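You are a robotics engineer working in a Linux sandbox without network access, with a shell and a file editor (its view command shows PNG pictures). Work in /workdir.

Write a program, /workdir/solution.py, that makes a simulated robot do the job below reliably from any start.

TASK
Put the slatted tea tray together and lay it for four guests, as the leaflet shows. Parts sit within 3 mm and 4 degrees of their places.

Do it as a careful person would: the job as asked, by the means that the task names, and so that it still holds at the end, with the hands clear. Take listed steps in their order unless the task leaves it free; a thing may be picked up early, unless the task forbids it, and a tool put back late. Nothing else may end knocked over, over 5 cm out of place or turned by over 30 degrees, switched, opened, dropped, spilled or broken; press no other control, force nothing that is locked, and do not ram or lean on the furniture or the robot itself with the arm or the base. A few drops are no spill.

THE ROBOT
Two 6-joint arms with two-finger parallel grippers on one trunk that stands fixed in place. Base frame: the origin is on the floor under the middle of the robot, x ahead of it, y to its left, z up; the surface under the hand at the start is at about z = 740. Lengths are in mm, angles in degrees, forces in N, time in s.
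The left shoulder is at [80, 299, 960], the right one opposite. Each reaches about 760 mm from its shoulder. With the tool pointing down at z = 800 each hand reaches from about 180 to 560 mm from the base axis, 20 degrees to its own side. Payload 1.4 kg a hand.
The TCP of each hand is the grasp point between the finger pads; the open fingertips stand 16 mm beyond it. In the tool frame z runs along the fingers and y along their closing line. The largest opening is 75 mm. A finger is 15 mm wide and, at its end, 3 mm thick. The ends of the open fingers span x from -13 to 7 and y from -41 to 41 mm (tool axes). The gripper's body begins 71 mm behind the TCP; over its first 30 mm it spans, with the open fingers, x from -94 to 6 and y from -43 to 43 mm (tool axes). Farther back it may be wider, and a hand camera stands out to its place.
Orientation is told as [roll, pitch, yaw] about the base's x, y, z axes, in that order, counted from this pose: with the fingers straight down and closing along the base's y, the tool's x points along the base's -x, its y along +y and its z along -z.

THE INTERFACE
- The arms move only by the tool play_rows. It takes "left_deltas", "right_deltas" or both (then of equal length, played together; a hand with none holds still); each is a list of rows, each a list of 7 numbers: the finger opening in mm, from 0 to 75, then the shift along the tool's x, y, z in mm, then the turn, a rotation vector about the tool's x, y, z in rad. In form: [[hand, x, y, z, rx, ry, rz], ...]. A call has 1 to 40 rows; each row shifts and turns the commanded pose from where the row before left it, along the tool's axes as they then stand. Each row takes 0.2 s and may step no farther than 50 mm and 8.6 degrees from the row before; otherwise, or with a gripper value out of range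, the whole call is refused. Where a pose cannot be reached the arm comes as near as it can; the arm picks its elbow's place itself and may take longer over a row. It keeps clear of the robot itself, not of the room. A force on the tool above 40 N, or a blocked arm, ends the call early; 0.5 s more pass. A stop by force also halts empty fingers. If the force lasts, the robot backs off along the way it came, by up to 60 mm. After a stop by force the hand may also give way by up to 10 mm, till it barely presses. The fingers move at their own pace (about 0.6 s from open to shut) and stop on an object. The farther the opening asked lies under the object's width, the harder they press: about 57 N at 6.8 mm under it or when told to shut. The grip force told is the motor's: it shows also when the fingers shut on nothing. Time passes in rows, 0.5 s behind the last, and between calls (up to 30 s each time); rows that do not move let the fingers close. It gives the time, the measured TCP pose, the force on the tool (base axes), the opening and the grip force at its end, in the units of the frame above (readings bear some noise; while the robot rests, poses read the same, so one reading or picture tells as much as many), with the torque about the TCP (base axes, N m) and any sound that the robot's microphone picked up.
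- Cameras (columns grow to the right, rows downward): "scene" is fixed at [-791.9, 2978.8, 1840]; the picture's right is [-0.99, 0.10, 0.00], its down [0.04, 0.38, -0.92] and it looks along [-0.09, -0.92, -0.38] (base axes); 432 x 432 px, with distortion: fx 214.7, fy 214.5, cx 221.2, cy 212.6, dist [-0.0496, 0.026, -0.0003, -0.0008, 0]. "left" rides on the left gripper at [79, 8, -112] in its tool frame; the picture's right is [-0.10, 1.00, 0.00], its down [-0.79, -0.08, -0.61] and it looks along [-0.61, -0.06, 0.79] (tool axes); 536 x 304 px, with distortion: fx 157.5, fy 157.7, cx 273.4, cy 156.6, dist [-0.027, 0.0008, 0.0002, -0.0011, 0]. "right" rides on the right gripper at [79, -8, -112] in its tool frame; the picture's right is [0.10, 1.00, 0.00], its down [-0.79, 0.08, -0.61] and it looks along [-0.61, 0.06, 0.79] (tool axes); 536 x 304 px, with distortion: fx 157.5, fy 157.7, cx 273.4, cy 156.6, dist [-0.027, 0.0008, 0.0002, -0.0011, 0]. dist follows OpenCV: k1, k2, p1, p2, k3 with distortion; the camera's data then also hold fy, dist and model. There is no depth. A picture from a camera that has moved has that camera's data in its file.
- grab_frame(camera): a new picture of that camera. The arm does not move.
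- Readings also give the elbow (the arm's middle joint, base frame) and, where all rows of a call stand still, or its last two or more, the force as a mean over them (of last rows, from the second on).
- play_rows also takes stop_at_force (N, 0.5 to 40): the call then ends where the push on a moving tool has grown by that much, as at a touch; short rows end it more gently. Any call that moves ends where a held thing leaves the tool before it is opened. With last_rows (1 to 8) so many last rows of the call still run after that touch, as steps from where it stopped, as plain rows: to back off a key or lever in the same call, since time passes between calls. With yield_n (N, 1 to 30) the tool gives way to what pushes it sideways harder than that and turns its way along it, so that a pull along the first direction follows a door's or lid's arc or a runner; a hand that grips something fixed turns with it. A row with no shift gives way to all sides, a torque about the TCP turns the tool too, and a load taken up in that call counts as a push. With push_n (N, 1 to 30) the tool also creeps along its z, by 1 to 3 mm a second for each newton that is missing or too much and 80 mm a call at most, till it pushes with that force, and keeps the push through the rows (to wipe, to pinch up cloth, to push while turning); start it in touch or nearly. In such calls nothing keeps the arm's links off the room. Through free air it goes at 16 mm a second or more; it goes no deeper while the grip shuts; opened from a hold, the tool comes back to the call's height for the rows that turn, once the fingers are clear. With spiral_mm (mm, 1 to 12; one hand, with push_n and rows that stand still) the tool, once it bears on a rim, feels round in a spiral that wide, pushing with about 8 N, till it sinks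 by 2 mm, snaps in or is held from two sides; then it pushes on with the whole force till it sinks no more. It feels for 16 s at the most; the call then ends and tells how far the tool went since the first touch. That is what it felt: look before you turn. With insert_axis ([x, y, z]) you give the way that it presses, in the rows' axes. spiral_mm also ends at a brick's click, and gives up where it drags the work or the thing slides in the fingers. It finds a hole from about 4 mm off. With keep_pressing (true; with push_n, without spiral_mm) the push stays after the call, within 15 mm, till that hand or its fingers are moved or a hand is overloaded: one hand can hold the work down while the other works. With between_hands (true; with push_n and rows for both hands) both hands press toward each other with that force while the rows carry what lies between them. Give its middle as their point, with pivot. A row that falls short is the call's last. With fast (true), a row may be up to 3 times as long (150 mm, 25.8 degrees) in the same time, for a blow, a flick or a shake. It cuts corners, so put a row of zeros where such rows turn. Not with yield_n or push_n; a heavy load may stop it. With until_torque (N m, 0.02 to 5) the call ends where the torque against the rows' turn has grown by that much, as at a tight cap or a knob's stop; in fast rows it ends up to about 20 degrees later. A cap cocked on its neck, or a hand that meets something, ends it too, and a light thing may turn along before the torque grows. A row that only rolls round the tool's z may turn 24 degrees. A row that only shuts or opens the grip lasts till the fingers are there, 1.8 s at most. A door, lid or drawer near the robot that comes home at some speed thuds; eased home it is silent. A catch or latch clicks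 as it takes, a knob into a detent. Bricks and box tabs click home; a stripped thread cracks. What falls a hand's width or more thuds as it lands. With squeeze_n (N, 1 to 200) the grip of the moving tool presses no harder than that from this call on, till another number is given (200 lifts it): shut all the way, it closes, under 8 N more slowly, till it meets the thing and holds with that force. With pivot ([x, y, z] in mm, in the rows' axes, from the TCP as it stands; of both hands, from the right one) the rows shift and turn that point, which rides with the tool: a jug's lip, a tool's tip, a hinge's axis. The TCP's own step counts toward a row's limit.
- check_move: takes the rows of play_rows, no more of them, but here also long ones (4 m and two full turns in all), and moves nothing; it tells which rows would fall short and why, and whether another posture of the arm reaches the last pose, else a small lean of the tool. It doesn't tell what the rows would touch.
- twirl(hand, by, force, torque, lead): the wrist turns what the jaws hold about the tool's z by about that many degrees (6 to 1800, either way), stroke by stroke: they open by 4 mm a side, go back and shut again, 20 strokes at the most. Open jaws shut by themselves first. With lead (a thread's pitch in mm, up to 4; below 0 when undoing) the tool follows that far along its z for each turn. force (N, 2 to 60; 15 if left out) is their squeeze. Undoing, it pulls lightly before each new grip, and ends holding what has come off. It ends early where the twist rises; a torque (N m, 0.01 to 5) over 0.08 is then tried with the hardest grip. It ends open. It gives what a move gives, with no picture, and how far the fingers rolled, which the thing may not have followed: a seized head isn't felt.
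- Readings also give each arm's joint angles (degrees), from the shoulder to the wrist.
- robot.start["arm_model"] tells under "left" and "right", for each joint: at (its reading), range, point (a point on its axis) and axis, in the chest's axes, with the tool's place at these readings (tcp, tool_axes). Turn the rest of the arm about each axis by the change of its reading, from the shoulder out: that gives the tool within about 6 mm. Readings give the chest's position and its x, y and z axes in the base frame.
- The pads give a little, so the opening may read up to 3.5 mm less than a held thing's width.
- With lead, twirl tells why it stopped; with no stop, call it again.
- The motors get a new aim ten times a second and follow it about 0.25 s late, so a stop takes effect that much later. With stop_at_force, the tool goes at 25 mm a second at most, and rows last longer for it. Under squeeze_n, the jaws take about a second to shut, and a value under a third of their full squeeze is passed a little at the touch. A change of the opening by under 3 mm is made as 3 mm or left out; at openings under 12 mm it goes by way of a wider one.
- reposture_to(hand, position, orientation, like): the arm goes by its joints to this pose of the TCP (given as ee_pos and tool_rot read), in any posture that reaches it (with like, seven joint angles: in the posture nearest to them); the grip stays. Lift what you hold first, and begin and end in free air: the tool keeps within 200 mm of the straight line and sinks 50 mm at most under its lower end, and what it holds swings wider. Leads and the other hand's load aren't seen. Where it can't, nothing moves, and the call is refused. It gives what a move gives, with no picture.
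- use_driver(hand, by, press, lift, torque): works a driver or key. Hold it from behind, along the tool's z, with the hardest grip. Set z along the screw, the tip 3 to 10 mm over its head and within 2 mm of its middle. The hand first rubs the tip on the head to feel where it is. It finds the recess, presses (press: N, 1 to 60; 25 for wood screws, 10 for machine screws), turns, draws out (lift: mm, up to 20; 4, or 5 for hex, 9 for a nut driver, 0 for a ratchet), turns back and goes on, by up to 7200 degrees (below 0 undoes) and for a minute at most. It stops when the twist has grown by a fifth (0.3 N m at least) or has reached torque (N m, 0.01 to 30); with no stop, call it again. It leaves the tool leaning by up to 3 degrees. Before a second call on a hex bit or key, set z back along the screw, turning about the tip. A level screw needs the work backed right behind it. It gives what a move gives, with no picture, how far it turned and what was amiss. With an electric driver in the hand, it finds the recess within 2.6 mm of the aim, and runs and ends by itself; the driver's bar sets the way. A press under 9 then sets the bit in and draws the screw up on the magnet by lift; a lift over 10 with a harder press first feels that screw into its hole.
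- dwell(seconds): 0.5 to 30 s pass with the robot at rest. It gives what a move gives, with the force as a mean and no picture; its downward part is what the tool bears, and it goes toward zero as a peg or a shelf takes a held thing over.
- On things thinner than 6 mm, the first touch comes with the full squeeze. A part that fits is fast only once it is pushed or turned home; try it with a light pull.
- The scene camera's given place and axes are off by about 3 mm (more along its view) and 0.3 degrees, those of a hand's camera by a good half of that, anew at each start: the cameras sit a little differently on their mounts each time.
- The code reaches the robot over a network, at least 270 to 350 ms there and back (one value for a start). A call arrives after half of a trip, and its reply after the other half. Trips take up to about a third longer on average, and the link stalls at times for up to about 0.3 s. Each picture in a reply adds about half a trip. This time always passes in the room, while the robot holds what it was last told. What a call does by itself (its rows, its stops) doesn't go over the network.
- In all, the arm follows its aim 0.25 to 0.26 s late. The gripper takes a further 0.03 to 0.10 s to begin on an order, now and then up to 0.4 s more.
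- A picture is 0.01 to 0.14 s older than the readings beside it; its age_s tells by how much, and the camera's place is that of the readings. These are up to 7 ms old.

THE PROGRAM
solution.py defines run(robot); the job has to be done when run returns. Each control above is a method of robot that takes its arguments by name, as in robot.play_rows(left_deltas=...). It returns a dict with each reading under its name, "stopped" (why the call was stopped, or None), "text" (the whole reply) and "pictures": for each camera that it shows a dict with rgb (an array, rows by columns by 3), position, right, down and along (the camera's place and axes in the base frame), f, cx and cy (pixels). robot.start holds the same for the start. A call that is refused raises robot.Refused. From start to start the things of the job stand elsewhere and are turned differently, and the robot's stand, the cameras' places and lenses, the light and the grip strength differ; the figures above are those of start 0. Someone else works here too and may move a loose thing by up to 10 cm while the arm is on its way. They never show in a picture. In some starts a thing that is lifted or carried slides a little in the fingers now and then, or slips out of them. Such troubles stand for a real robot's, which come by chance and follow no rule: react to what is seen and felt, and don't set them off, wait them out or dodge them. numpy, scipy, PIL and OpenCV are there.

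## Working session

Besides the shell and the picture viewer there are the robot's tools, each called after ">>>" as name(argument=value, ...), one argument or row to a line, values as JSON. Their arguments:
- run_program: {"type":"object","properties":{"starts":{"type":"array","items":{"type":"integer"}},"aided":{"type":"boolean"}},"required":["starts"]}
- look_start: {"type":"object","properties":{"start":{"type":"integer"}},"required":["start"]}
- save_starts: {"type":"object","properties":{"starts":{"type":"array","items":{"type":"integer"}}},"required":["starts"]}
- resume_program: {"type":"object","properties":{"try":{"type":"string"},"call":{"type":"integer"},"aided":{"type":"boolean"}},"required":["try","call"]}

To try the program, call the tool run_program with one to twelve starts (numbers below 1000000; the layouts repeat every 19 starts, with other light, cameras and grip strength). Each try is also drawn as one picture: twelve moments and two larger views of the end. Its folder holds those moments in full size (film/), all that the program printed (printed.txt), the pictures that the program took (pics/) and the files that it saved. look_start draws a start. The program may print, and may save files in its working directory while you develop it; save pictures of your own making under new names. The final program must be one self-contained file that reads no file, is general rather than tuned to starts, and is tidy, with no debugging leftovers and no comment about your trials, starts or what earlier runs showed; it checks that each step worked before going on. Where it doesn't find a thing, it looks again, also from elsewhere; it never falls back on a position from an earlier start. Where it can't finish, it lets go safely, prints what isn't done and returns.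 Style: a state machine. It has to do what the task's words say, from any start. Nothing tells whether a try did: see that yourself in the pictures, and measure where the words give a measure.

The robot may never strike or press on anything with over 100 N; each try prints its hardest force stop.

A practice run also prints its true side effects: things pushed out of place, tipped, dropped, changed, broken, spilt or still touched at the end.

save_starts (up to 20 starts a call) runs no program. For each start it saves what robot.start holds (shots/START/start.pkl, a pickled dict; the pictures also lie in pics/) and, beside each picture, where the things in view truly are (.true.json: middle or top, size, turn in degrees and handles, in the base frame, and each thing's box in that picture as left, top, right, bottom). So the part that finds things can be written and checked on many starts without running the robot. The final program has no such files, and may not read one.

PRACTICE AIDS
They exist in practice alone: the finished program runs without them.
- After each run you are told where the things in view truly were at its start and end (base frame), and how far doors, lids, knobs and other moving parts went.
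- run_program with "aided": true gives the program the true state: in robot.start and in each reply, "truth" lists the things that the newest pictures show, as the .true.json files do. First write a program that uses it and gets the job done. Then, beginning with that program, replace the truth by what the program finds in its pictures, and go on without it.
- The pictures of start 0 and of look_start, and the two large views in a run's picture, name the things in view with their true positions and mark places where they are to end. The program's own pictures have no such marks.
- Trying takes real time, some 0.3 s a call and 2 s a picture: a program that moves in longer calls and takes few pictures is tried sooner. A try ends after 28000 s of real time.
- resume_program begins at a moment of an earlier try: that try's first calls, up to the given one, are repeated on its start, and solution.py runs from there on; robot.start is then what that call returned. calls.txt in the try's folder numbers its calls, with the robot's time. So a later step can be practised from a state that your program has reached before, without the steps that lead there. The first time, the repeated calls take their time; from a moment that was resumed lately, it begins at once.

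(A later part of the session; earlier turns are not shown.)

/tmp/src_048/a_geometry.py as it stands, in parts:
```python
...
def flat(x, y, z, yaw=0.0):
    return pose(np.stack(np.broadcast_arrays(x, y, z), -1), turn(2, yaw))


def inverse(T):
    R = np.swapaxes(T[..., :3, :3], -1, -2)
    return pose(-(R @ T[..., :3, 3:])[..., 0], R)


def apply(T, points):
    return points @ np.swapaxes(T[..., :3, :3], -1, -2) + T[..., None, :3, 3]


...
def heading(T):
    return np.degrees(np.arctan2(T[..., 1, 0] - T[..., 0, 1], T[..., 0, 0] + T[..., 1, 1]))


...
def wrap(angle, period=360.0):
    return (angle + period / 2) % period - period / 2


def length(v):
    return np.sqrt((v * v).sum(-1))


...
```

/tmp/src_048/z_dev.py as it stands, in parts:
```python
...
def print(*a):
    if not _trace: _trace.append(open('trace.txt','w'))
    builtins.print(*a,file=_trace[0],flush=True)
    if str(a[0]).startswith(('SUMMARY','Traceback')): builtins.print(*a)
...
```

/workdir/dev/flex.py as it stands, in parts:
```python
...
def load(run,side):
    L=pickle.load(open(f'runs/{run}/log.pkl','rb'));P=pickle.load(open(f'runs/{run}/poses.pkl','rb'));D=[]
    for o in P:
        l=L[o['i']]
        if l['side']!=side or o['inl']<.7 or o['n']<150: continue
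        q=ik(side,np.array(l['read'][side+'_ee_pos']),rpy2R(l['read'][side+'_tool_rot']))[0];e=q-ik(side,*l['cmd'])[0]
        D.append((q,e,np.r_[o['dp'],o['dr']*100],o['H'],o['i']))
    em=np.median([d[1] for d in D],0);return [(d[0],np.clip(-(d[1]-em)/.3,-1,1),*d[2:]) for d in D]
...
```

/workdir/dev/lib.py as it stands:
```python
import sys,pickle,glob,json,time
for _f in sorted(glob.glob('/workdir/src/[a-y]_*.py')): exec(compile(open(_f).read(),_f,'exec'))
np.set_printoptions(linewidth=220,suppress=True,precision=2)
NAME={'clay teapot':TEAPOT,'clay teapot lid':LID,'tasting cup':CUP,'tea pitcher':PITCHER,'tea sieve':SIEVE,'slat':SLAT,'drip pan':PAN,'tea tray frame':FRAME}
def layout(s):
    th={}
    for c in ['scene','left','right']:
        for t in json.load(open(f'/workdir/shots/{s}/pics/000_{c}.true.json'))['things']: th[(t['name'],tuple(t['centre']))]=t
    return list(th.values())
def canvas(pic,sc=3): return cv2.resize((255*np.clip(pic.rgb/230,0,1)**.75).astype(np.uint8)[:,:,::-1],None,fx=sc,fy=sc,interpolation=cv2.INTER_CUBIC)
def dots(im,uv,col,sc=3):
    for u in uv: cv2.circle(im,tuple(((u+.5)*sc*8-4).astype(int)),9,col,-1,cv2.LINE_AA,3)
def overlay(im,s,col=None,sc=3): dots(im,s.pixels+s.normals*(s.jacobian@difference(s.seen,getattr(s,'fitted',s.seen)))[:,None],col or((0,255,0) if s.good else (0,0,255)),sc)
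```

>>> run_program(
  starts=[512,513,514,515,516,517,518,519,520,521,522,535],
)

```text
start 512: the program ran to its end; ended at 1377 s after 962 calls; force stops 0; side effects: none; picture: runs/051_start512/film.png
truly, at the start (base frame, mm): drip pan middle [438.0, 601.0, 752.0], turned 178.0 degrees; slat middle [316.0, 18.0, 746.0], turned 4.0 degrees; slat middle [387.0, 71.0, 746.0], turned -2.0 degrees; slat middle [451.0, 67.0, 746.0], turned 12.0 degrees; slat middle [521.0, 86.0, 746.0], turned -1.0 degrees; slat middle [601.0, 156.0, 746.0], turned -2.0 degrees; slat middle [681.0, 2.0, 746.0], turned -20.0 degrees; clay teapot middle [432.0, 872.0, 768.0], turned 176.0 degrees; clay teapot lid middle [401.0, 767.0, 754.0], turned 119.0 degrees; tea pitcher middle [373.0, -137.0, 773.0], turned -28.0 degrees; tea sieve middle [495.0, -146.0, 753.0], turned -13.0 degrees; tasting cup middle [671.0, 670.0, 756.0], turned -177.0 degrees; tasting cup middle [571.0, 397.0, 756.0], turned -86.0 degrees; tasting cup middle [555.0, 290.0, 756.0], turned 78.0 degrees; tasting cup middle [573.0, 472.0, 756.0], turned 21.0 degrees; tea tray frame middle [420.0, 350.0, 764.0], turned -90.0 degrees
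truly, at the end (base frame, mm): drip pan middle [419.0, 350.0, 760.0], turned -90.0 degrees; slat middle [420.0, 370.0, 782.0], turned 90.0 degrees; slat middle [419.0, 450.0, 782.0], turned 90.0 degrees; slat middle [421.0, 410.0, 782.0], turned 90.0 degrees; slat middle [420.0, 330.0, 782.0], turned 90.0 degrees; slat middle [421.0, 290.0, 782.0], turned -90.0 degrees; slat middle [420.0, 251.0, 782.0], turned -90.0 degrees; clay teapot middle [455.0, 409.0, 816.0], turned -90.0 degrees; clay teapot lid middle [454.0, 410.0, 851.0], turned 117.0 degrees; tea pitcher middle [455.0, 290.0, 821.0], turned 91.0 degrees; tea sieve middle [454.0, 289.0, 853.0], turned -19.0 degrees; tasting cup middle [374.0, 258.0, 804.0], turned -94.0 degrees; tasting cup middle [373.0, 443.0, 804.0], turned 68.0 degrees; tasting cup middle [372.0, 382.0, 804.0], turned -149.0 degrees; tasting cup middle [373.0, 320.0, 804.0], turned 3.0 degrees; tea tray frame middle [420.0, 350.0, 764.0], turned -90.0 degrees
The tray is laid.

start 513: the program ran to its end; ended at 1132 s after 709 calls; force stops 0; side effects: none; picture: runs/051_start513/film.png
truly, at the start (base frame, mm): drip pan middle [419.0, 589.0, 752.0], turned 2.0 degrees; slat middle [314.0, 63.0, 746.0], turned 3.0 degrees; slat middle [388.0, 90.0, 746.0], turned -7.0 degrees; slat middle [459.0, 75.0, 746.0], turned -7.0 degrees; slat middle [515.0, 99.0, 746.0], turned 0.0 degrees; slat middle [571.0, 60.0, 746.0], turned -4.0 degrees; slat middle [737.0, 167.0, 746.0], turned 94.0 degrees; clay teapot middle [436.0, 734.0, 768.0], turned -87.0 degrees; clay teapot lid middle [361.0, 767.0, 754.0], turned -117.0 degrees; tea pitcher middle [465.0, -101.0, 773.0], turned 40.0 degrees; tea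 sieve middle [374.0, -110.0, 753.0], turned -77.0 degrees; tasting cup middle [554.0, 397.0, 756.0], turned 27.0 degrees; tasting cup middle [596.0, 541.0, 756.0], turned -177.0 degrees; tasting cup middle [591.0, 239.0, 756.0], turned 106.0 degrees; tea tray frame middle [420.0, 350.0, 764.0], turned -90.0 degrees; jasmine middle [475.0, -690.0, 758.0], turned -65.0 degrees
truly, at the end (base frame, mm): drip pan middle [420.0, 350.0, 760.0], turned 90.0 degrees; slat middle [420.0, 450.0, 782.0], turned 90.0 degrees; slat middle [421.0, 411.0, 782.0], turned 90.0 degrees; slat middle [420.0, 370.0, 782.0], turned 90.0 degrees; slat middle [419.0, 331.0, 782.0], turned 90.0 degrees; slat middle [420.0, 291.0, 782.0], turned -90.0 degrees; slat middle [420.0, 251.0, 782.0], turned 90.0 degrees; clay teapot middle [456.0, 411.0, 816.0], turned -90.0 degrees; clay teapot lid middle [455.0, 411.0, 851.0], turned -156.0 degrees; tea pitcher middle [454.0, 291.0, 821.0], turned 90.0 degrees; tea sieve middle [455.0, 290.0, 853.0], turned 133.0 degrees; tasting cup middle [373.0, 381.0, 804.0], turned 47.0 degrees; tasting cup middle [374.0, 319.0, 804.0], turned 131.0 degrees; tasting cup middle [374.0, 446.0, 804.0], turned -74.0 degrees; tasting cup middle [373.0, 258.0, 804.0], turned 102.0 degrees; tea tray frame middle [420.0, 351.0, 764.0], turned -90.0 degrees
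carry: the right arm was stopped: stopped in row 6 (right hand): the held thing left the tool; the commanded pose is now the measured one
The tray is laid.

start 514: the program ran to its end; ended at 1470 s after 1041 calls; force stops 0; side effects: none; picture: runs/051_start514/film.png
truly, at the start (base frame, mm): drip pan middle [339.0, 600.0, 752.0], turned -2.0 degrees; slat middle [231.0, 61.0, 746.0], turned -6.0 degrees; slat middle [298.0, 110.0, 746.0], turned -1.0 degrees; slat middle [352.0, 71.0, 746.0], turned 5.0 degrees; slat middle [413.0, 79.0, 746.0], turned -2.0 degrees; slat middle [464.0, 75.0, 746.0], turned 0.0 degrees; slat middle [522.0, 92.0, 746.0], turned 175.0 degrees; clay teapot middle [318.0, 859.0, 768.0], turned -161.0 degrees; clay teapot lid middle [448.0, 744.0, 754.0], turned 41.0 degrees; tea pitcher middle [545.0, -111.0, 773.0], turned -35.0 degrees; tea sieve middle [330.0, -109.0, 753.0], turned 169.0 degrees; tasting cup middle [505.0, 387.0, 756.0], turned 121.0 degrees; tasting cup middle [515.0, 544.0, 756.0], turned 67.0 degrees; tasting cup middle [487.0, 309.0, 756.0], turned -19.0 degrees; tasting cup middle [497.0, 227.0, 756.0], turned 38.0 degrees; tea tray frame middle [320.0, 350.0, 764.0], turned -90.0 degrees
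truly, at the end (base frame, mm): drip pan middle [319.0, 348.0, 760.0], turned 90.0 degrees; slat middle [321.0, 251.0, 782.0], turned 90.0 degrees; slat middle [320.0, 410.0, 782.0], turned 90.0 degrees; slat middle [319.0, 450.0, 782.0], turned 90.0 degrees; slat middle [321.0, 370.0, 782.0], turned 90.0 degrees; slat middle [319.0, 330.0, 782.0], turned 90.0 degrees; slat middle [320.0, 291.0, 782.0], turned 90.0 degrees; clay teapot middle [355.0, 409.0, 816.0], turned -90.0 degrees; clay teapot lid middle [355.0, 411.0, 851.0], turned 63.0 degrees; tea pitcher middle [354.0, 291.0, 821.0], turned 90.0 degrees; tea sieve middle [353.0, 290.0, 853.0], turned -42.0 degrees; tasting cup middle [273.0, 445.0, 804.0], turned 100.0 degrees; tasting cup middle [274.0, 255.0, 804.0], turned 26.0 degrees; tasting cup middle [272.0, 319.0, 804.0], turned 50.0 degrees; tasting cup middle [272.0, 381.0, 804.0], turned 97.0 degrees; tea tray frame middle [320.0, 350.0, 764.0], turned -90.0 degrees
carry: the left arm was stopped: stopped in row 5 (left hand): the held thing left the tool; the commanded pose is now the measured one
grasp: the left arm was stopped: stopped in row 6 (left hand): the held thing left the tool; the commanded pose is now the measured one
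The tray is laid.

start 515: the program ran to its end; ended at 1086 s after 717 calls; force stops 0; side effects: none; picture: runs/051_start515/film.png
truly, at the start (base frame, mm): drip pan middle [357.0, 591.0, 752.0], turned 5.0 degrees; slat middle [243.0, 313.0, 746.0], turned 3.0 degrees; slat middle [292.0, 78.0, 746.0], turned -15.0 degrees; slat middle [402.0, 83.0, 746.0], turned -6.0 degrees; slat middle [462.0, 94.0, 746.0], turned 1.0 degrees; slat middle [526.0, 107.0, 746.0], turned -6.0 degrees; slat middle [583.0, 84.0, 746.0], turned 1.0 degrees; clay teapot middle [462.0, 853.0, 768.0], turned -55.0 degrees; clay teapot lid middle [547.0, 677.0, 754.0], turned -93.0 degrees; tea pitcher middle [472.0, -67.0, 773.0], turned -78.0 degrees; tea sieve middle [312.0, -89.0, 753.0], turned 176.0 degrees; tasting cup middle [565.0, 609.0, 756.0], turned -2.0 degrees; tasting cup middle [571.0, 290.0, 756.0], turned 39.0 degrees; tasting cup middle [559.0, 412.0, 756.0], turned -119.0 degrees; tasting cup middle [647.0, 12.0, 756.0], turned 113.0 degrees; tea tray frame middle [370.0, 350.0, 764.0], turned -90.0 degrees
truly, at the end (base frame, mm): drip pan middle [370.0, 351.0, 760.0], turned 90.0 degrees; slat middle [370.0, 251.0, 782.0], turned 90.0 degrees; slat middle [369.0, 450.0, 782.0], turned 90.0 degrees; slat middle [370.0, 410.0, 782.0], turned 90.0 degrees; slat middle [371.0, 371.0, 782.0], turned 90.0 degrees; slat middle [370.0, 331.0, 782.0], turned -90.0 degrees; slat middle [370.0, 291.0, 782.0], turned -90.0 degrees; clay teapot middle [406.0, 410.0, 816.0], turned -90.0 degrees; clay teapot lid middle [406.0, 410.0, 851.0], turned -101.0 degrees; tea pitcher middle [405.0, 289.0, 821.0], turned 89.0 degrees; tea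 sieve middle [405.0, 291.0, 853.0], turned 173.0 degrees; tasting cup middle [323.0, 320.0, 804.0], turned -83.0 degrees; tasting cup middle [322.0, 382.0, 804.0], turned -132.0 degrees; tasting cup middle [322.0, 443.0, 804.0], turned 29.0 degrees; tasting cup middle [324.0, 258.0, 804.0], turned -30.0 degrees; tea tray frame middle [370.0, 351.0, 764.0], turned -90.0 degrees
The tray is laid.

start 516: the program ran to its end; ended at 2426 s after 1617 calls; force stops 0; side effects: none; picture: runs/051_start516/film.png
truly, at the start (base frame, mm): drip pan middle [644.0, 195.0, 752.0], turned -52.0 degrees; slat middle [209.0, -121.0, 746.0], turned -52.0 degrees; slat middle [236.0, -198.0, 746.0], turned -44.0 degrees; slat middle [342.0, -176.0, 746.0], turned -47.0 degrees; slat middle [354.0, -240.0, 746.0], turned -49.0 degrees; slat middle [423.0, -276.0, 746.0], turned -47.0 degrees; slat middle [465.0, -411.0, 746.0], turned 32.0 degrees; clay teapot middle [802.0, 307.0, 768.0], turned 14.0 degrees; clay teapot lid middle [694.0, 362.0, 754.0], turned 7.0 degrees; tea pitcher middle [413.0, -466.0, 773.0], turned -47.0 degrees; tea sieve middle [253.0, -379.0, 753.0], turned 44.0 degrees; tasting cup middle [699.0, 1.0, 756.0], turned 34.0 degrees; tasting cup middle [635.0, -73.0, 756.0], turned -37.0 degrees; tasting cup middle [593.0, -151.0, 756.0], turned -35.0 degrees; tasting cup middle [531.0, -193.0, 756.0], turned -120.0 degrees; tea tray frame middle [474.0, 21.0, 764.0], turned -135.0 degrees
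truly, at the end (base frame, mm): drip pan middle [474.0, 21.0, 760.0], turned -135.0 degrees; slat middle [402.0, -50.0, 782.0], turned -135.0 degrees; slat middle [544.0, 90.0, 782.0], turned 45.0 degrees; slat middle [517.0, 63.0, 782.0], turned 45.0 degrees; slat middle [488.0, 35.0, 782.0], turned 45.0 degrees; slat middle [459.0, 7.0, 782.0], turned 45.0 degrees; slat middle [431.0, -21.0, 782.0], turned -135.0 degrees; clay teapot middle [540.0, 38.0, 816.0], turned -135.0 degrees; clay teapot lid middle [540.0, 39.0, 851.0], turned -14.0 degrees; tea pitcher middle [456.0, -47.0, 821.0], turned 46.0 degrees; tea sieve middle [456.0, -47.0, 853.0], turned 136.0 degrees; tasting cup middle [374.0, -13.0, 804.0], turned 97.0 degrees; tasting cup middle [418.0, 31.0, 804.0], turned 38.0 degrees; tasting cup middle [460.0, 75.0, 804.0], turned 18.0 degrees; tasting cup middle [505.0, 119.0, 804.0], turned -77.0 degrees
grasp: the right arm was stopped: stopped in row 6 (right hand): the held thing left the tool; the commanded pose is now the measured one
The tray is laid.

start 517: the program ran to its end; ended at 1243 s after 782 calls; force stops 0; side effects: none; picture: runs/051_start517/film.png
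truly, at the start (base frame, mm): drip pan middle [326.0, 629.0, 752.0], turned 0.0 degrees; slat middle [240.0, 166.0, 746.0], turned 2.0 degrees; slat middle [295.0, 149.0, 746.0], turned 1.0 degrees; slat middle [357.0, 135.0, 746.0], turned -6.0 degrees; slat middle [415.0, 149.0, 746.0], turned 0.0 degrees; slat middle [479.0, 146.0, 746.0], turned 2.0 degrees; slat middle [609.0, 63.0, 746.0], turned 3.0 degrees; clay teapot middle [509.0, 823.0, 768.0], turned 29.0 degrees; clay teapot lid middle [235.0, 908.0, 754.0], turned 101.0 degrees; tea pitcher middle [478.0, 0.0, 773.0], turned -39.0 degrees; tea sieve middle [365.0, -100.0, 753.0], turned 68.0 degrees; tasting cup middle [512.0, 690.0, 756.0], turned 54.0 degrees; tasting cup middle [466.0, 481.0, 756.0], turned -119.0 degrees; tasting cup middle [460.0, 365.0, 756.0], turned -89.0 degrees; tasting cup middle [469.0, 283.0, 756.0], turned -87.0 degrees; tea tray frame middle [320.0, 400.0, 764.0], turned -90.0 degrees
truly, at the end (base frame, mm): drip pan middle [319.0, 398.0, 760.0], turned 90.0 degrees; slat middle [320.0, 340.0, 782.0], turned 90.0 degrees; slat middle [321.0, 499.0, 782.0], turned 90.0 degrees; slat middle [320.0, 459.0, 782.0], turned 90.0 degrees; slat middle [319.0, 420.0, 782.0], turned 90.0 degrees; slat middle [320.0, 379.0, 782.0], turned 90.0 degrees; slat middle [320.0, 300.0, 782.0], turned -90.0 degrees; clay teapot middle [355.0, 457.0, 816.0], turned -90.0 degrees; clay teapot lid middle [356.0, 458.0, 851.0], turned 136.0 degrees; tea pitcher middle [354.0, 339.0, 821.0], turned 90.0 degrees; tea sieve middle [355.0, 339.0, 853.0], turned -133.0 degrees; tasting cup middle [274.0, 307.0, 804.0], turned 73.0 degrees; tasting cup middle [273.0, 493.0, 804.0], turned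 -49.0 degrees; tasting cup middle [273.0, 369.0, 804.0], turned -49.0 degrees; tasting cup middle [273.0, 430.0, 804.0], turned 100.0 degrees; tea tray frame middle [320.0, 400.0, 764.0], turned -90.0 degrees
grasp: the right arm was stopped: stopped in row 6 (right hand): the held thing left the tool; the commanded pose is now the measured one
carry: the left arm was stopped: stopped in row 8 (left hand): the held thing left the tool; the commanded pose is now the measured one
The tray is laid.

start 518: the program ran to its end; ended at 1200 s after 764 calls; force stops 0; side effects: none; picture: runs/051_start518/film.png
truly, at the start (base frame, mm): drip pan middle [382.0, 601.0, 752.0], turned 0.0 degrees; slat middle [260.0, 108.0, 746.0], turned 15.0 degrees; slat middle [344.0, 53.0, 746.0], turned 169.0 degrees; slat middle [408.0, 20.0, 746.0], turned -179.0 degrees; slat middle [471.0, 106.0, 746.0], turned -1.0 degrees; slat middle [525.0, 91.0, 746.0], turned 1.0 degrees; slat middle [615.0, 12.0, 746.0], turned -25.0 degrees; clay teapot middle [388.0, 793.0, 768.0], turned -15.0 degrees; clay teapot lid middle [285.0, 768.0, 754.0], turned -4.0 degrees; tea pitcher middle [486.0, -49.0, 773.0], turned 67.0 degrees; tea sieve middle [427.0, -156.0, 753.0], turned -174.0 degrees; tasting cup middle [596.0, 521.0, 756.0], turned 88.0 degrees; tasting cup middle [535.0, 404.0, 756.0], turned -154.0 degrees; tasting cup middle [537.0, 309.0, 756.0], turned -78.0 degrees; tasting cup middle [600.0, 232.0, 756.0], turned -113.0 degrees; tea tray frame middle [370.0, 350.0, 764.0], turned -90.0 degrees
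truly, at the end (base frame, mm): drip pan middle [369.0, 350.0, 760.0], turned 90.0 degrees; slat middle [369.0, 450.0, 782.0], turned 90.0 degrees; slat middle [369.0, 410.0, 782.0], turned -90.0 degrees; slat middle [371.0, 330.0, 782.0], turned -90.0 degrees; slat middle [369.0, 370.0, 782.0], turned 90.0 degrees; slat middle [371.0, 290.0, 782.0], turned 90.0 degrees; slat middle [371.0, 251.0, 782.0], turned -90.0 degrees; clay teapot middle [404.0, 410.0, 816.0], turned -90.0 degrees; clay teapot lid middle [404.0, 412.0, 851.0], turned -12.0 degrees; tea pitcher middle [406.0, 291.0, 821.0], turned 91.0 degrees; tea sieve middle [405.0, 291.0, 853.0], turned -171.0 degrees; tasting cup middle [323.0, 256.0, 804.0], turned 138.0 degrees; tasting cup middle [322.0, 444.0, 804.0], turned -172.0 degrees; tasting cup middle [323.0, 381.0, 804.0], turned -47.0 degrees; tasting cup middle [323.0, 318.0, 804.0], turned -111.0 degrees; tea tray frame middle [370.0, 350.0, 764.0], turned -90.0 degrees
The tray is laid.

start 519: the program ran to its end; ended at 1079 s after 667 calls; force stops 0; side effects: none; picture: runs/051_start519/film.png
truly, at the start (base frame, mm): drip pan middle [395.0, 590.0, 752.0], turned 0.0 degrees; slat middle [277.0, 79.0, 746.0], turned -3.0 degrees; slat middle [341.0, 114.0, 746.0], turned 1.0 degrees; slat middle [401.0, 67.0, 746.0], turned -6.0 degrees; slat middle [476.0, 74.0, 746.0], turned 1.0 degrees; slat middle [525.0, 91.0, 746.0], turned 1.0 degrees; slat middle [646.0, 15.0, 746.0], turned -72.0 degrees; clay teapot middle [434.0, 774.0, 768.0], turned -100.0 degrees; clay teapot lid middle [254.0, 714.0, 754.0], turned -74.0 degrees; tea pitcher middle [471.0, -95.0, 773.0], turned -11.0 degrees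; tea sieve middle [315.0, -127.0, 753.0], turned 99.0 degrees; tasting cup middle [573.0, 544.0, 756.0], turned 125.0 degrees; tasting cup middle [600.0, 293.0, 756.0], turned 84.0 degrees; tasting cup middle [521.0, 334.0, 756.0], turned 154.0 degrees; tasting cup middle [594.0, 206.0, 756.0], turned 125.0 degrees; tea tray frame middle [370.0, 350.0, 764.0], turned -90.0 degrees
truly, at the end (base frame, mm): drip pan middle [371.0, 351.0, 760.0], turned 90.0 degrees; slat middle [370.0, 450.0, 782.0], turned 90.0 degrees; slat middle [371.0, 410.0, 782.0], turned 90.0 degrees; slat middle [370.0, 370.0, 782.0], turned 90.0 degrees; slat middle [369.0, 330.0, 782.0], turned 90.0 degrees; slat middle [369.0, 291.0, 782.0], turned 90.0 degrees; slat middle [370.0, 251.0, 782.0], turned -90.0 degrees; clay teapot middle [405.0, 409.0, 816.0], turned -90.0 degrees; clay teapot lid middle [406.0, 411.0, 851.0], turned -141.0 degrees; tea pitcher middle [406.0, 290.0, 821.0], turned 91.0 degrees; tea sieve middle [406.0, 290.0, 853.0], turned -59.0 degrees; tasting cup middle [323.0, 258.0, 804.0], turned 168.0 degrees; tasting cup middle [323.0, 321.0, 804.0], turned 30.0 degrees; tasting cup middle [323.0, 442.0, 804.0], turned -94.0 degrees; tasting cup middle [322.0, 382.0, 804.0], turned -13.0 degrees; tea tray frame middle [370.0, 350.0, 764.0], turned -90.0 degrees
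The tray is laid.

start 520: the program ran to its end; ended at 1373 s after 907 calls; force stops 0; side effects: none; picture: runs/051_start520/film.png
truly, at the start (base frame, mm): drip pan middle [377.0, 614.0, 752.0], turned -16.0 degrees; slat middle [285.0, 77.0, 746.0], turned 1.0 degrees; slat middle [357.0, 78.0, 746.0], turned 0.0 degrees; slat middle [409.0, 61.0, 746.0], turned 4.0 degrees; slat middle [472.0, 103.0, 746.0], turned 3.0 degrees; slat middle [531.0, 122.0, 746.0], turned -1.0 degrees; slat middle [659.0, 32.0, 746.0], turned 67.0 degrees; clay teapot middle [458.0, 823.0, 768.0], turned 138.0 degrees; clay teapot lid middle [295.0, 817.0, 754.0], turned -4.0 degrees; tea pitcher middle [476.0, -135.0, 773.0], turned 58.0 degrees; tea sieve middle [323.0, -75.0, 753.0], turned 21.0 degrees; tasting cup middle [497.0, 470.0, 756.0], turned -91.0 degrees; tasting cup middle [562.0, 380.0, 756.0], turned 155.0 degrees; tasting cup middle [564.0, 551.0, 756.0], turned 150.0 degrees; tasting cup middle [566.0, 293.0, 756.0], turned 148.0 degrees; tea tray frame middle [370.0, 350.0, 764.0], turned -90.0 degrees
truly, at the end (base frame, mm): drip pan middle [370.0, 349.0, 760.0], turned 90.0 degrees; slat middle [370.0, 448.0, 782.0], turned 90.0 degrees; slat middle [370.0, 369.0, 782.0], turned 90.0 degrees; slat middle [369.0, 329.0, 782.0], turned 90.0 degrees; slat middle [370.0, 409.0, 782.0], turned 90.0 degrees; slat middle [371.0, 289.0, 782.0], turned 90.0 degrees; slat middle [370.0, 249.0, 782.0], turned 90.0 degrees; clay teapot middle [405.0, 408.0, 816.0], turned -90.0 degrees; clay teapot lid middle [406.0, 408.0, 851.0], turned 153.0 degrees; tea pitcher middle [405.0, 288.0, 821.0], turned 91.0 degrees; tea sieve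 middle [404.0, 288.0, 853.0], turned 23.0 degrees; tasting cup middle [323.0, 380.0, 804.0], turned 28.0 degrees; tasting cup middle [323.0, 442.0, 804.0], turned -56.0 degrees; tasting cup middle [324.0, 254.0, 804.0], turned -160.0 degrees; tasting cup middle [324.0, 317.0, 804.0], turned -1.0 degrees; tea tray frame middle [370.0, 349.0, 764.0], turned -90.0 degrees
grasp: the slat is not where it was
The tray is laid.

start 521: the program ran to its end; ended at 1485 s after 989 calls; force stops 0; side effects: none; picture: runs/051_start521/film.png
truly, at the start (base frame, mm): drip pan middle [329.0, 597.0, 752.0], turned 1.0 degrees; slat middle [231.0, 119.0, 746.0], turned 0.0 degrees; slat middle [283.0, 89.0, 746.0], turned 5.0 degrees; slat middle [364.0, 77.0, 746.0], turned 0.0 degrees; slat middle [427.0, 107.0, 746.0], turned -1.0 degrees; slat middle [475.0, 91.0, 746.0], turned 1.0 degrees; slat middle [547.0, 105.0, 746.0], turned 6.0 degrees; clay teapot middle [332.0, 766.0, 768.0], turned -119.0 degrees; clay teapot lid middle [237.0, 779.0, 754.0], turned -17.0 degrees; tea pitcher middle [670.0, 72.0, 773.0], turned -50.0 degrees; tea sieve middle [406.0, -79.0, 753.0], turned 113.0 degrees; tasting cup middle [545.0, 522.0, 756.0], turned 87.0 degrees; tasting cup middle [484.0, 413.0, 756.0], turned 126.0 degrees; tasting cup middle [529.0, 314.0, 756.0], turned 58.0 degrees; tasting cup middle [480.0, 236.0, 756.0], turned -92.0 degrees; tea tray frame middle [320.0, 350.0, 764.0], turned -90.0 degrees
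truly, at the end (base frame, mm): drip pan middle [319.0, 350.0, 760.0], turned 90.0 degrees; slat middle [320.0, 370.0, 782.0], turned 90.0 degrees; slat middle [320.0, 410.0, 782.0], turned 90.0 degrees; slat middle [320.0, 450.0, 782.0], turned 90.0 degrees; slat middle [321.0, 290.0, 782.0], turned 90.0 degrees; slat middle [322.0, 329.0, 782.0], turned -90.0 degrees; slat middle [321.0, 250.0, 782.0], turned 90.0 degrees; clay teapot middle [355.0, 407.0, 816.0], turned -89.0 degrees; clay teapot lid middle [356.0, 409.0, 851.0], turned -70.0 degrees; tea pitcher middle [355.0, 289.0, 821.0], turned 91.0 degrees; tea sieve middle [355.0, 290.0, 853.0], turned 133.0 degrees; tasting cup middle [274.0, 256.0, 804.0], turned 125.0 degrees; tasting cup middle [274.0, 443.0, 804.0], turned 74.0 degrees; tasting cup middle [273.0, 318.0, 804.0], turned 76.0 degrees; tasting cup middle [272.0, 380.0, 804.0], turned -26.0 degrees; tea tray frame middle [321.0, 349.0, 764.0], turned -90.0 degrees
carry: the left arm was stopped: stopped in row 6 (left hand): the held thing left the tool; the commanded pose is now the measured one
The tray is laid.

start 522: the program ran to its end; ended at 1216 s after 772 calls; force stops 0; side effects: none; picture: runs/051_start522/film.png
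truly, at the start (base frame, mm): drip pan middle [416.0, 614.0, 752.0], turned -5.0 degrees; slat middle [332.0, 116.0, 746.0], turned -9.0 degrees; slat middle [394.0, 86.0, 746.0], turned 1.0 degrees; slat middle [449.0, 118.0, 746.0], turned -4.0 degrees; slat middle [512.0, 88.0, 746.0], turned 5.0 degrees; slat middle [571.0, 105.0, 746.0], turned -2.0 degrees; slat middle [654.0, 59.0, 746.0], turned -10.0 degrees; clay teapot middle [535.0, 779.0, 768.0], turned 47.0 degrees; clay teapot lid middle [369.0, 786.0, 754.0], turned 151.0 degrees; tea pitcher middle [382.0, -199.0, 773.0], turned -89.0 degrees; tea sieve middle [354.0, -56.0, 753.0], turned 117.0 degrees; tasting cup middle [618.0, 531.0, 756.0], turned 151.0 degrees; tasting cup middle [556.0, 438.0, 756.0], turned -106.0 degrees; tasting cup middle [665.0, 318.0, 756.0], turned -96.0 degrees; tasting cup middle [590.0, 350.0, 756.0], turned -89.0 degrees; tea tray frame middle [420.0, 350.0, 764.0], turned -90.0 degrees
truly, at the end (base frame, mm): drip pan middle [421.0, 351.0, 760.0], turned 90.0 degrees; slat middle [420.0, 450.0, 782.0], turned 90.0 degrees; slat middle [421.0, 371.0, 782.0], turned 90.0 degrees; slat middle [419.0, 411.0, 782.0], turned 90.0 degrees; slat middle [420.0, 331.0, 782.0], turned 90.0 degrees; slat middle [420.0, 291.0, 782.0], turned -90.0 degrees; slat middle [421.0, 251.0, 782.0], turned 90.0 degrees; clay teapot middle [456.0, 410.0, 816.0], turned -90.0 degrees; clay teapot lid middle [455.0, 411.0, 851.0], turned 145.0 degrees; tea pitcher middle [455.0, 291.0, 821.0], turned 89.0 degrees; tea sieve middle [455.0, 290.0, 853.0], turned -155.0 degrees; tasting cup middle [373.0, 257.0, 804.0], turned 171.0 degrees; tasting cup middle [372.0, 381.0, 804.0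], turned -37.0 degrees; tasting cup middle [374.0, 318.0, 804.0], turned -146.0 degrees; tasting cup middle [373.0, 444.0, 804.0], turned 92.0 degrees; tea tray frame middle [420.0, 350.0, 764.0], turned -90.0 degrees
The tray is laid.

start 535: the program ran to its end; ended at 2594 s after 1774 calls; force stops 0; side effects: none; picture: runs/051_start535/film.png
truly, at the start (base frame, mm): drip pan middle [644.0, 195.0, 752.0], turned -52.0 degrees; slat middle [209.0, -121.0, 746.0], turned -52.0 degrees; slat middle [236.0, -198.0, 746.0], turned -44.0 degrees; slat middle [342.0, -176.0, 746.0], turned -47.0 degrees; slat middle [354.0, -240.0, 746.0], turned -49.0 degrees; slat middle [423.0, -276.0, 746.0], turned -47.0 degrees; slat middle [465.0, -411.0, 746.0], turned 32.0 degrees; clay teapot middle [802.0, 307.0, 768.0], turned 14.0 degrees; clay teapot lid middle [694.0, 362.0, 754.0], turned 7.0 degrees; tea pitcher middle [413.0, -466.0, 773.0], turned -47.0 degrees; tea sieve middle [253.0, -379.0, 753.0], turned 44.0 degrees; tasting cup middle [699.0, 1.0, 756.0], turned 34.0 degrees; tasting cup middle [635.0, -73.0, 756.0], turned -37.0 degrees; tasting cup middle [593.0, -151.0, 756.0], turned -35.0 degrees; tasting cup middle [531.0, -193.0, 756.0], turned -120.0 degrees; tea tray frame middle [474.0, 21.0, 764.0], turned -135.0 degrees
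truly, at the end (base frame, mm): drip pan middle [475.0, 21.0, 760.0], turned 45.0 degrees; slat middle [403.0, -48.0, 782.0], turned -135.0 degrees; slat middle [545.0, 91.0, 782.0], turned 45.0 degrees; slat middle [517.0, 64.0, 782.0], turned 45.0 degrees; slat middle [488.0, 36.0, 782.0], turned 45.0 degrees; slat middle [460.0, 7.0, 782.0], turned -135.0 degrees; slat middle [432.0, -21.0, 782.0], turned -135.0 degrees; clay teapot middle [540.0, 39.0, 816.0], turned -136.0 degrees; clay teapot lid middle [541.0, 39.0, 851.0], turned 116.0 degrees; tea pitcher middle [455.0, -46.0, 821.0], turned 45.0 degrees; tea sieve middle [456.0, -47.0, 853.0], turned -73.0 degrees; tasting cup middle [375.0, -11.0, 804.0], turned 106.0 degrees; tasting cup middle [417.0, 32.0, 804.0], turned 34.0 degrees; tasting cup middle [462.0, 77.0, 804.0], turned 18.0 degrees; tasting cup middle [507.0, 120.0, 804.0], turned 63.0 degrees
The tray is laid.
```

View /workdir/runs/051_start516/film.png

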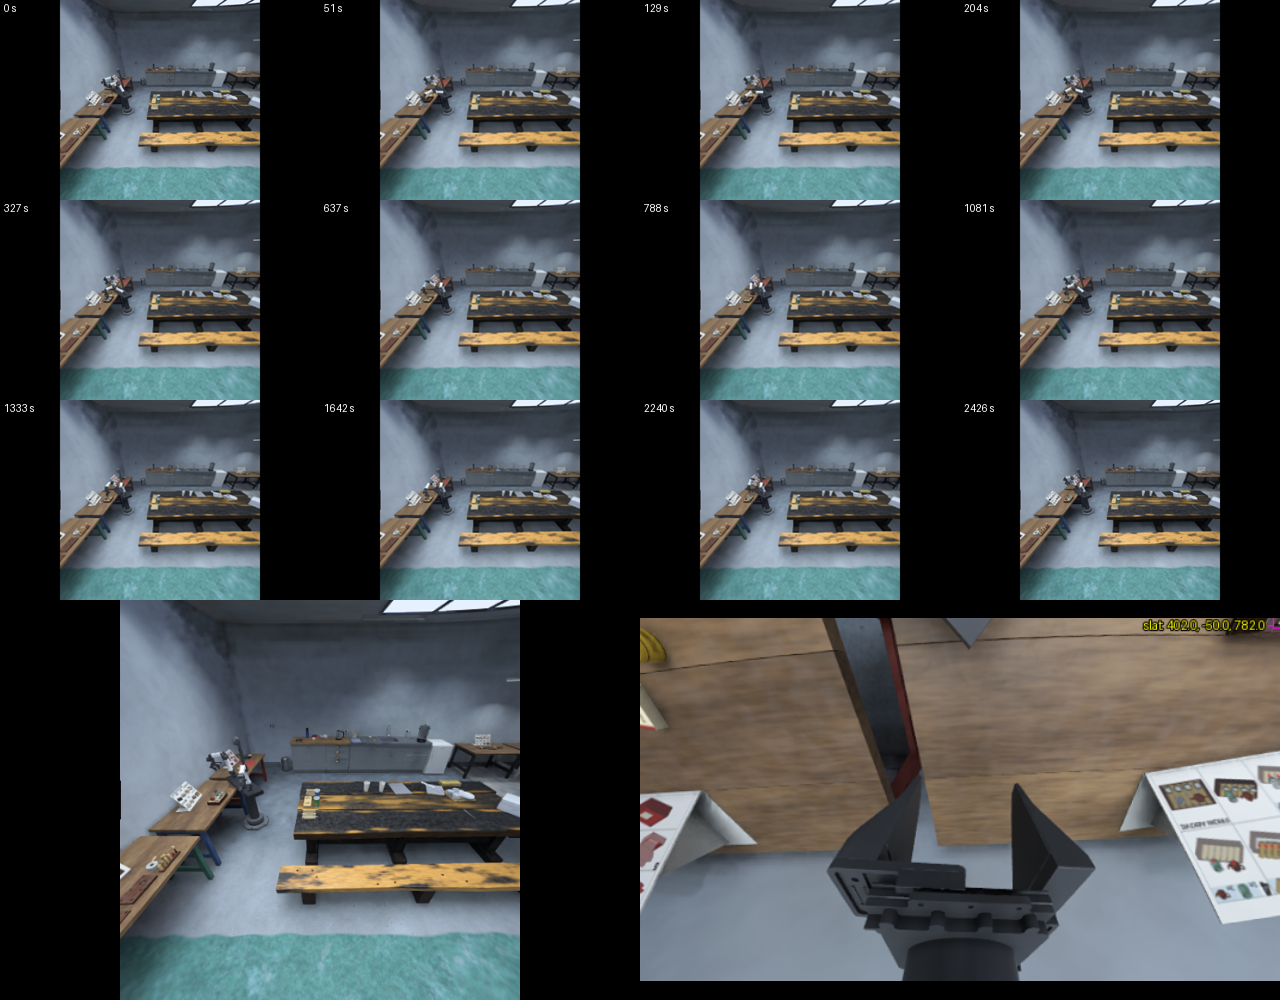

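```bash
cd /workdir/dev; cat fin.py; python3 fin.py 04 | tail -30; ls ../runs/051_start516 ../runs/051_start516/film; ls ../runs/051_start516/pics | tail -5
```

```text
# worst true errors at the end of aided runs, from the last truth of each part
import sys,os
from runlib import *
for name in sorted(os.listdir('/workdir/runs')):
    if not name.startswith(tuple(sys.argv[1:])) or not os.path.exists(f'/workdir/runs/{name}/log.pkl'): continue
    L=pickle.load(open(f'/workdir/runs/{name}/log.pkl','rb'));ts=[l['truth'] for l in L['looks'] if l['state']=='inspect' and l['truth']][-2:]
    if not ts: print(name,'no inspect');continue
    T={(t['name'],*np.round(np.array(t['centre'][:2])/15)):t for tt in ts for t in tt if t['name'] in NAME};F=[t for t in T.values() if t['name']=='tea tray frame'][0];B=inverse(flat(*F['centre'][:2],0,F['yaw']));w={}
    G={PAN:[(0,0,760,0)],SLAT:[(x,0,782,0) for x in range(-100,101,40)],TEAPOT:[(-59,35,816,0)],PITCHER:[(60,35,821,180)],LID:[(-60,35,851,0)],SIEVE:[(60,35,853,0)],CUP:[(x,-47,804,0) for x in (-93,-31,31,93)]}
    for t in T.values():
        sh=NAME[t['name']]
        if sh is FRAME: continue
        p=apply(B,np.array([t['centre']]))[0];g=min(G[sh],key=lambda g:length(p-g[:3]));w[sh.name]=np.maximum(w.get(sh.name,0),(length(p-g[:3]),abs(wrap(t['yaw']-F['yaw']-g[3],sh.period)) if sh.period else 0,t['tilt']))
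    print(name,' '.join(f"{k[-7:]} {v[0]:.1f}"+(f'/{v[1]:.0f}' if v[1] else '')+(f' TILT{v[2]}' if v[2]>1 else '')+('!!' if v[0]>2.7 or v[1]>3 else '') for k,v in w.items()))
046_start269 rip pan 0.0 slat 1.6 teapot 2.1 lid 1.3 pitcher 1.6/1 sieve 0.4 cup 1.2
046_start288 no inspect
046_start326 rip pan 1.0 slat 0.9 teapot 0.5/1 lid 0.9 pitcher 1.6/1 sieve 1.6 cup 1.8
046_start345 rip pan 3.0!! slat 1.7 teapot 0.5/1 lid 1.2 pitcher 1.6 sieve 0.9 cup 1.8
046_start364 no inspect
047_start364 rip pan 0.0 slat 1.5 teapot 1.1/1 lid 2.6 pitcher 2.3 sieve 1.1 cup 1.5
048_start257 rip pan 0.0 slat 1.4 teapot 2.0/1 lid 2.0 pitcher 1.4/2 sieve 2.2 cup 1.4
048_start258 rip pan 0.0 slat 1.4 teapot 0.0 lid 1.0 pitcher 1.0 sieve 0.0 cup 1.0
048_start259 rip pan 1.0 slat 1.4 teapot 1.0 lid 1.0 pitcher 0.0/1 sieve 0.0 cup 1.0
048_start260 rip pan 0.0 slat 1.0 teapot 0.0 lid 1.0 pitcher 1.0 sieve 0.0 cup 1.0
048_start261 rip pan 1.0 slat 1.4 teapot 2.2 lid 1.0 pitcher 1.0 sieve 1.0 cup 2.2
048_start262 rip pan 1.4 slat 1.0 teapot 1.0 lid 1.0 pitcher 1.4/1 sieve 1.4 cup 1.4
048_start269 rip pan 1.4 slat 2.1 teapot 0.5/1 lid 1.1 pitcher 0.9 sieve 1.9 cup 1.3
048_start288 rip pan 2.2 slat 1.7 teapot 0.5 lid 0.9 pitcher 1.3/3 sieve 1.3 cup 1.1
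048_start345 rip pan 1.4 slat 1.7 teapot 0.5 lid 1.9 pitcher 1.8/1 sieve 1.8 cup 2.3
048_start383 rip pan 1.0 slat 0.9 teapot 0.5/1 lid 0.4 pitcher 1.8 sieve 0.4 cup 2.5
048_start402 no inspect
048_start421 rip pan 1.4/1 slat 1.6 teapot 0.5/2 lid 1.8 pitcher 1.6/1 sieve 2.3 cup 1.5
049_start263 rip pan 1.0 slat 1.4 teapot 1.0 lid 1.0 pitcher 1.0 sieve 1.0 cup 1.0
049_start264 rip pan 0.0 slat 1.0 teapot 0.0 lid 1.0 pitcher 0.0 sieve 1.4 cup 2.2
049_start265 rip pan 1.4 slat 1.4 teapot 1.0 lid 1.0 pitcher 1.4/1 sieve 2.2 cup 1.4
049_start266 rip pan 1.0 slat 1.4 teapot 0.0/2 lid 1.0 pitcher 1.0 sieve 1.4 cup 2.2
049_start267 rip pan 1.0 slat 1.4 teapot 2.8!! lid 2.2 pitcher 1.0/1 sieve 1.4 cup 1.4
049_start268 rip pan 2.2 slat 1.4 teapot 1.4 lid 1.4 pitcher 0.0/1 sieve 1.4 cup 2.2
049_start270 rip pan 1.4 slat 1.4 teapot 0.0 lid 1.0 pitcher 0.0/1 sieve 1.0 cup 1.4
049_start271 rip pan 0.0 slat 1.4 teapot 1.0 lid 1.0 pitcher 1.0 sieve 1.0 cup 2.0
049_start402 rip pan 1.0 slat 0.9 teapot 0.5 lid 1.7 pitcher 1.1 sieve 0.4 cup 1.1
049_start440 rip pan 2.2 slat 1.5 teapot 0.5 lid 1.1 pitcher 0.9/1 sieve 1.3 cup 2.1
049_start459 rip pan 2.2 slat 1.6 teapot 0.5 lid 0.4 pitcher 1.6/1 sieve 1.2 cup 1.6
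049_start478 rip pan 1.4 slat 1.7 teapot 1.1/1 lid 0.7 pitcher 1.3/1 sieve 2.3 cup 1.1
../runs/051_start516:
calls.txt
film
film.png
pics
printed.txt
solution.py

../runs/051_start516/film:
00_0s.png
01_51s.png
02_129s.png
03_204s.png
04_327s.png
05_637s.png
06_788s.png
07_1081s.png
08_1333s.png
09_1642s.png
10_2240s.png
11_2426s.png
994_left.png
996_left.json
996_left.png
998_left.json
998_left.png
```

```bash
cd /workdir/dev; cat > endstat.py <<'EOF'
# estimated against true offsets at the end of aided runs
import sys,os
from runlib import *
np.set_printoptions(precision=2,suppress=True,linewidth=200)
G={PAN:[(0,0)],SLAT:[(x,0) for x in range(-100,101,40)],TEAPOT:[(-60,35)],PITCHER:[(60,35)],LID:[(-60,35)],SIEVE:[(60,35)],CUP:[(x,-47) for x in (-93,-31,31,93)]}
rows={}
for name in sorted(os.listdir('/workdir/runs')):
    if not name.startswith(tuple(sys.argv[1:])) or not os.path.exists(f'/workdir/runs/{name}/log.pkl'): continue
    L=pickle.load(open(f'/workdir/runs/{name}/log.pkl','rb'));ls=[l for l in L['looks'] if l['state']=='inspect' and l['truth']][-2:]
    if not ls: continue
    T={(t['name'],*np.round(np.array(t['centre'][:2])/15)):t for l in ls for t in l['truth'] if t['name'] in NAME}
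    F=[t for t in T.values() if t['name']=='tea tray frame'][0];Fe=ls[-1]['parts'][0][1]
    B=inverse(flat(*F['centre'][:2],0,F['yaw']+(180 if abs(wrap(F['yaw']-heading(Fe)))>90 else 0)))
    for t in T.values():
        sh=NAME[t['name']]
        if sh is FRAME: continue
        p=apply(B,np.array([t['centre']]))[0][:2]+((-1,0) if sh is TEAPOT else (0,0));g=np.array(min(G[sh],key=lambda g:length(p-g)))
        e=min([(inverse(Fe)@q[1])[:2,3] for q in ls[-1]['parts'] if q[0]==sh.name],key=lambda e:length(e-p))
        if length(p-g)<6 and length(e-g)<6: rows.setdefault(sh.name,[]).append((name,*(e-g),*(p-g)))
for k,r in rows.items():
    a=np.array([x[1:] for x in r]);e,t=a[:,:2],a[:,2:];d=t-e
    print(f'{k:9s}',len(a),'est mean',e.mean(0),'sd',e.std(0),'true mean',t.mean(0),'sd',t.std(0),'err mean',d.mean(0),'sd',d.std(0),'est>1.5,1.8,2.1',[(length(e)>x).sum() for x in (1.5,1.8,2.1)],'true>2.4,2.9',[(length(t)>x).sum() for x in (2.4,2.9)])
    for x in r:
        if length(np.array(x[3:]))>2.4: print('     ',x[0],np.array(x[1:]))
EOF
python3 endstat.py 04 038 039
```

```text
drip pan  58 est mean [-0.37 -0.33] sd [0.67 0.7 ] true mean [-0.26 -0.6 ] sd [0.8  0.86] err mean [ 0.11 -0.27] sd [0.5  0.37] est>1.5,1.8,2.1 [np.int64(11), np.int64(3), np.int64(0)] true>2.4,2.9 [np.int64(1), np.int64(1)]
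      046_start345 [-1.71 -1.01 -2.12 -2.12]
slat      345 est mean [-0.14  0.16] sd [0.46 0.64] true mean [-0.23  0.11] sd [0.59 0.76] err mean [-0.09 -0.05] sd [0.48 0.4 ] est>1.5,1.8,2.1 [np.int64(1), np.int64(0), np.int64(0)] true>2.4,2.9 [np.int64(0), np.int64(0)]
teapot    58 est mean [-0.07 -0.1 ] sd [0.72 0.81] true mean [-0.08 -0.21] sd [0.72 0.77] err mean [-0.01 -0.11] sd [0.41 0.45] est>1.5,1.8,2.1 [np.int64(8), np.int64(3), np.int64(2)] true>2.4,2.9 [np.int64(1), np.int64(0)]
      049_start267 [-1.25  1.42 -2.    2.  ]
lid       58 est mean [-0.17 -0.3 ] sd [0.72 0.98] true mean [-0.26 -0.21] sd [0.84 0.94] err mean [-0.09  0.09] sd [0.55 0.4 ] est>1.5,1.8,2.1 [np.int64(12), np.int64(8), np.int64(5)] true>2.4,2.9 [np.int64(2), np.int64(1)]
      041_start231 [-2.07  2.39 -1.52  2.48]
      047_start364 [-1.25 -2.47 -0.81 -2.47]
pitcher   58 est mean [0.32 0.16] sd [0.76 0.66] true mean [ 0.39 -0.05] sd [0.84 0.74] err mean [ 0.08 -0.2 ] sd [0.51 0.45] est>1.5,1.8,2.1 [np.int64(8), np.int64(3), np.int64(2)] true>2.4,2.9 [np.int64(0), np.int64(0)]
sieve     58 est mean [0.41 0.11] sd [0.83 0.84] true mean [ 0.5  -0.11] sd [0.95 0.88] err mean [ 0.09 -0.22] sd [0.56 0.48] est>1.5,1.8,2.1 [np.int64(17), np.int64(5), np.int64(1)] true>2.4,2.9 [np.int64(1), np.int64(1)]
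      045_start245 [1.91 0.59 3.   0.  ]
cup       232 est mean [-0.01 -0.24] sd [0.74 0.66] true mean [ 0.03 -0.25] sd [0.91 0.8 ] err mean [ 0.04 -0.01] sd [0.5  0.47] est>1.5,1.8,2.1 [np.int64(25), np.int64(6), np.int64(0)] true>2.4,2.9 [np.int64(3), np.int64(2)]
      045_start251 [-1.89  0.67 -3.    1.  ]
      046_start250 [ 1.15 -0.68  2.46 -1.79]
      048_start383 [-2.09 -0.02 -2.46 -0.38]
```

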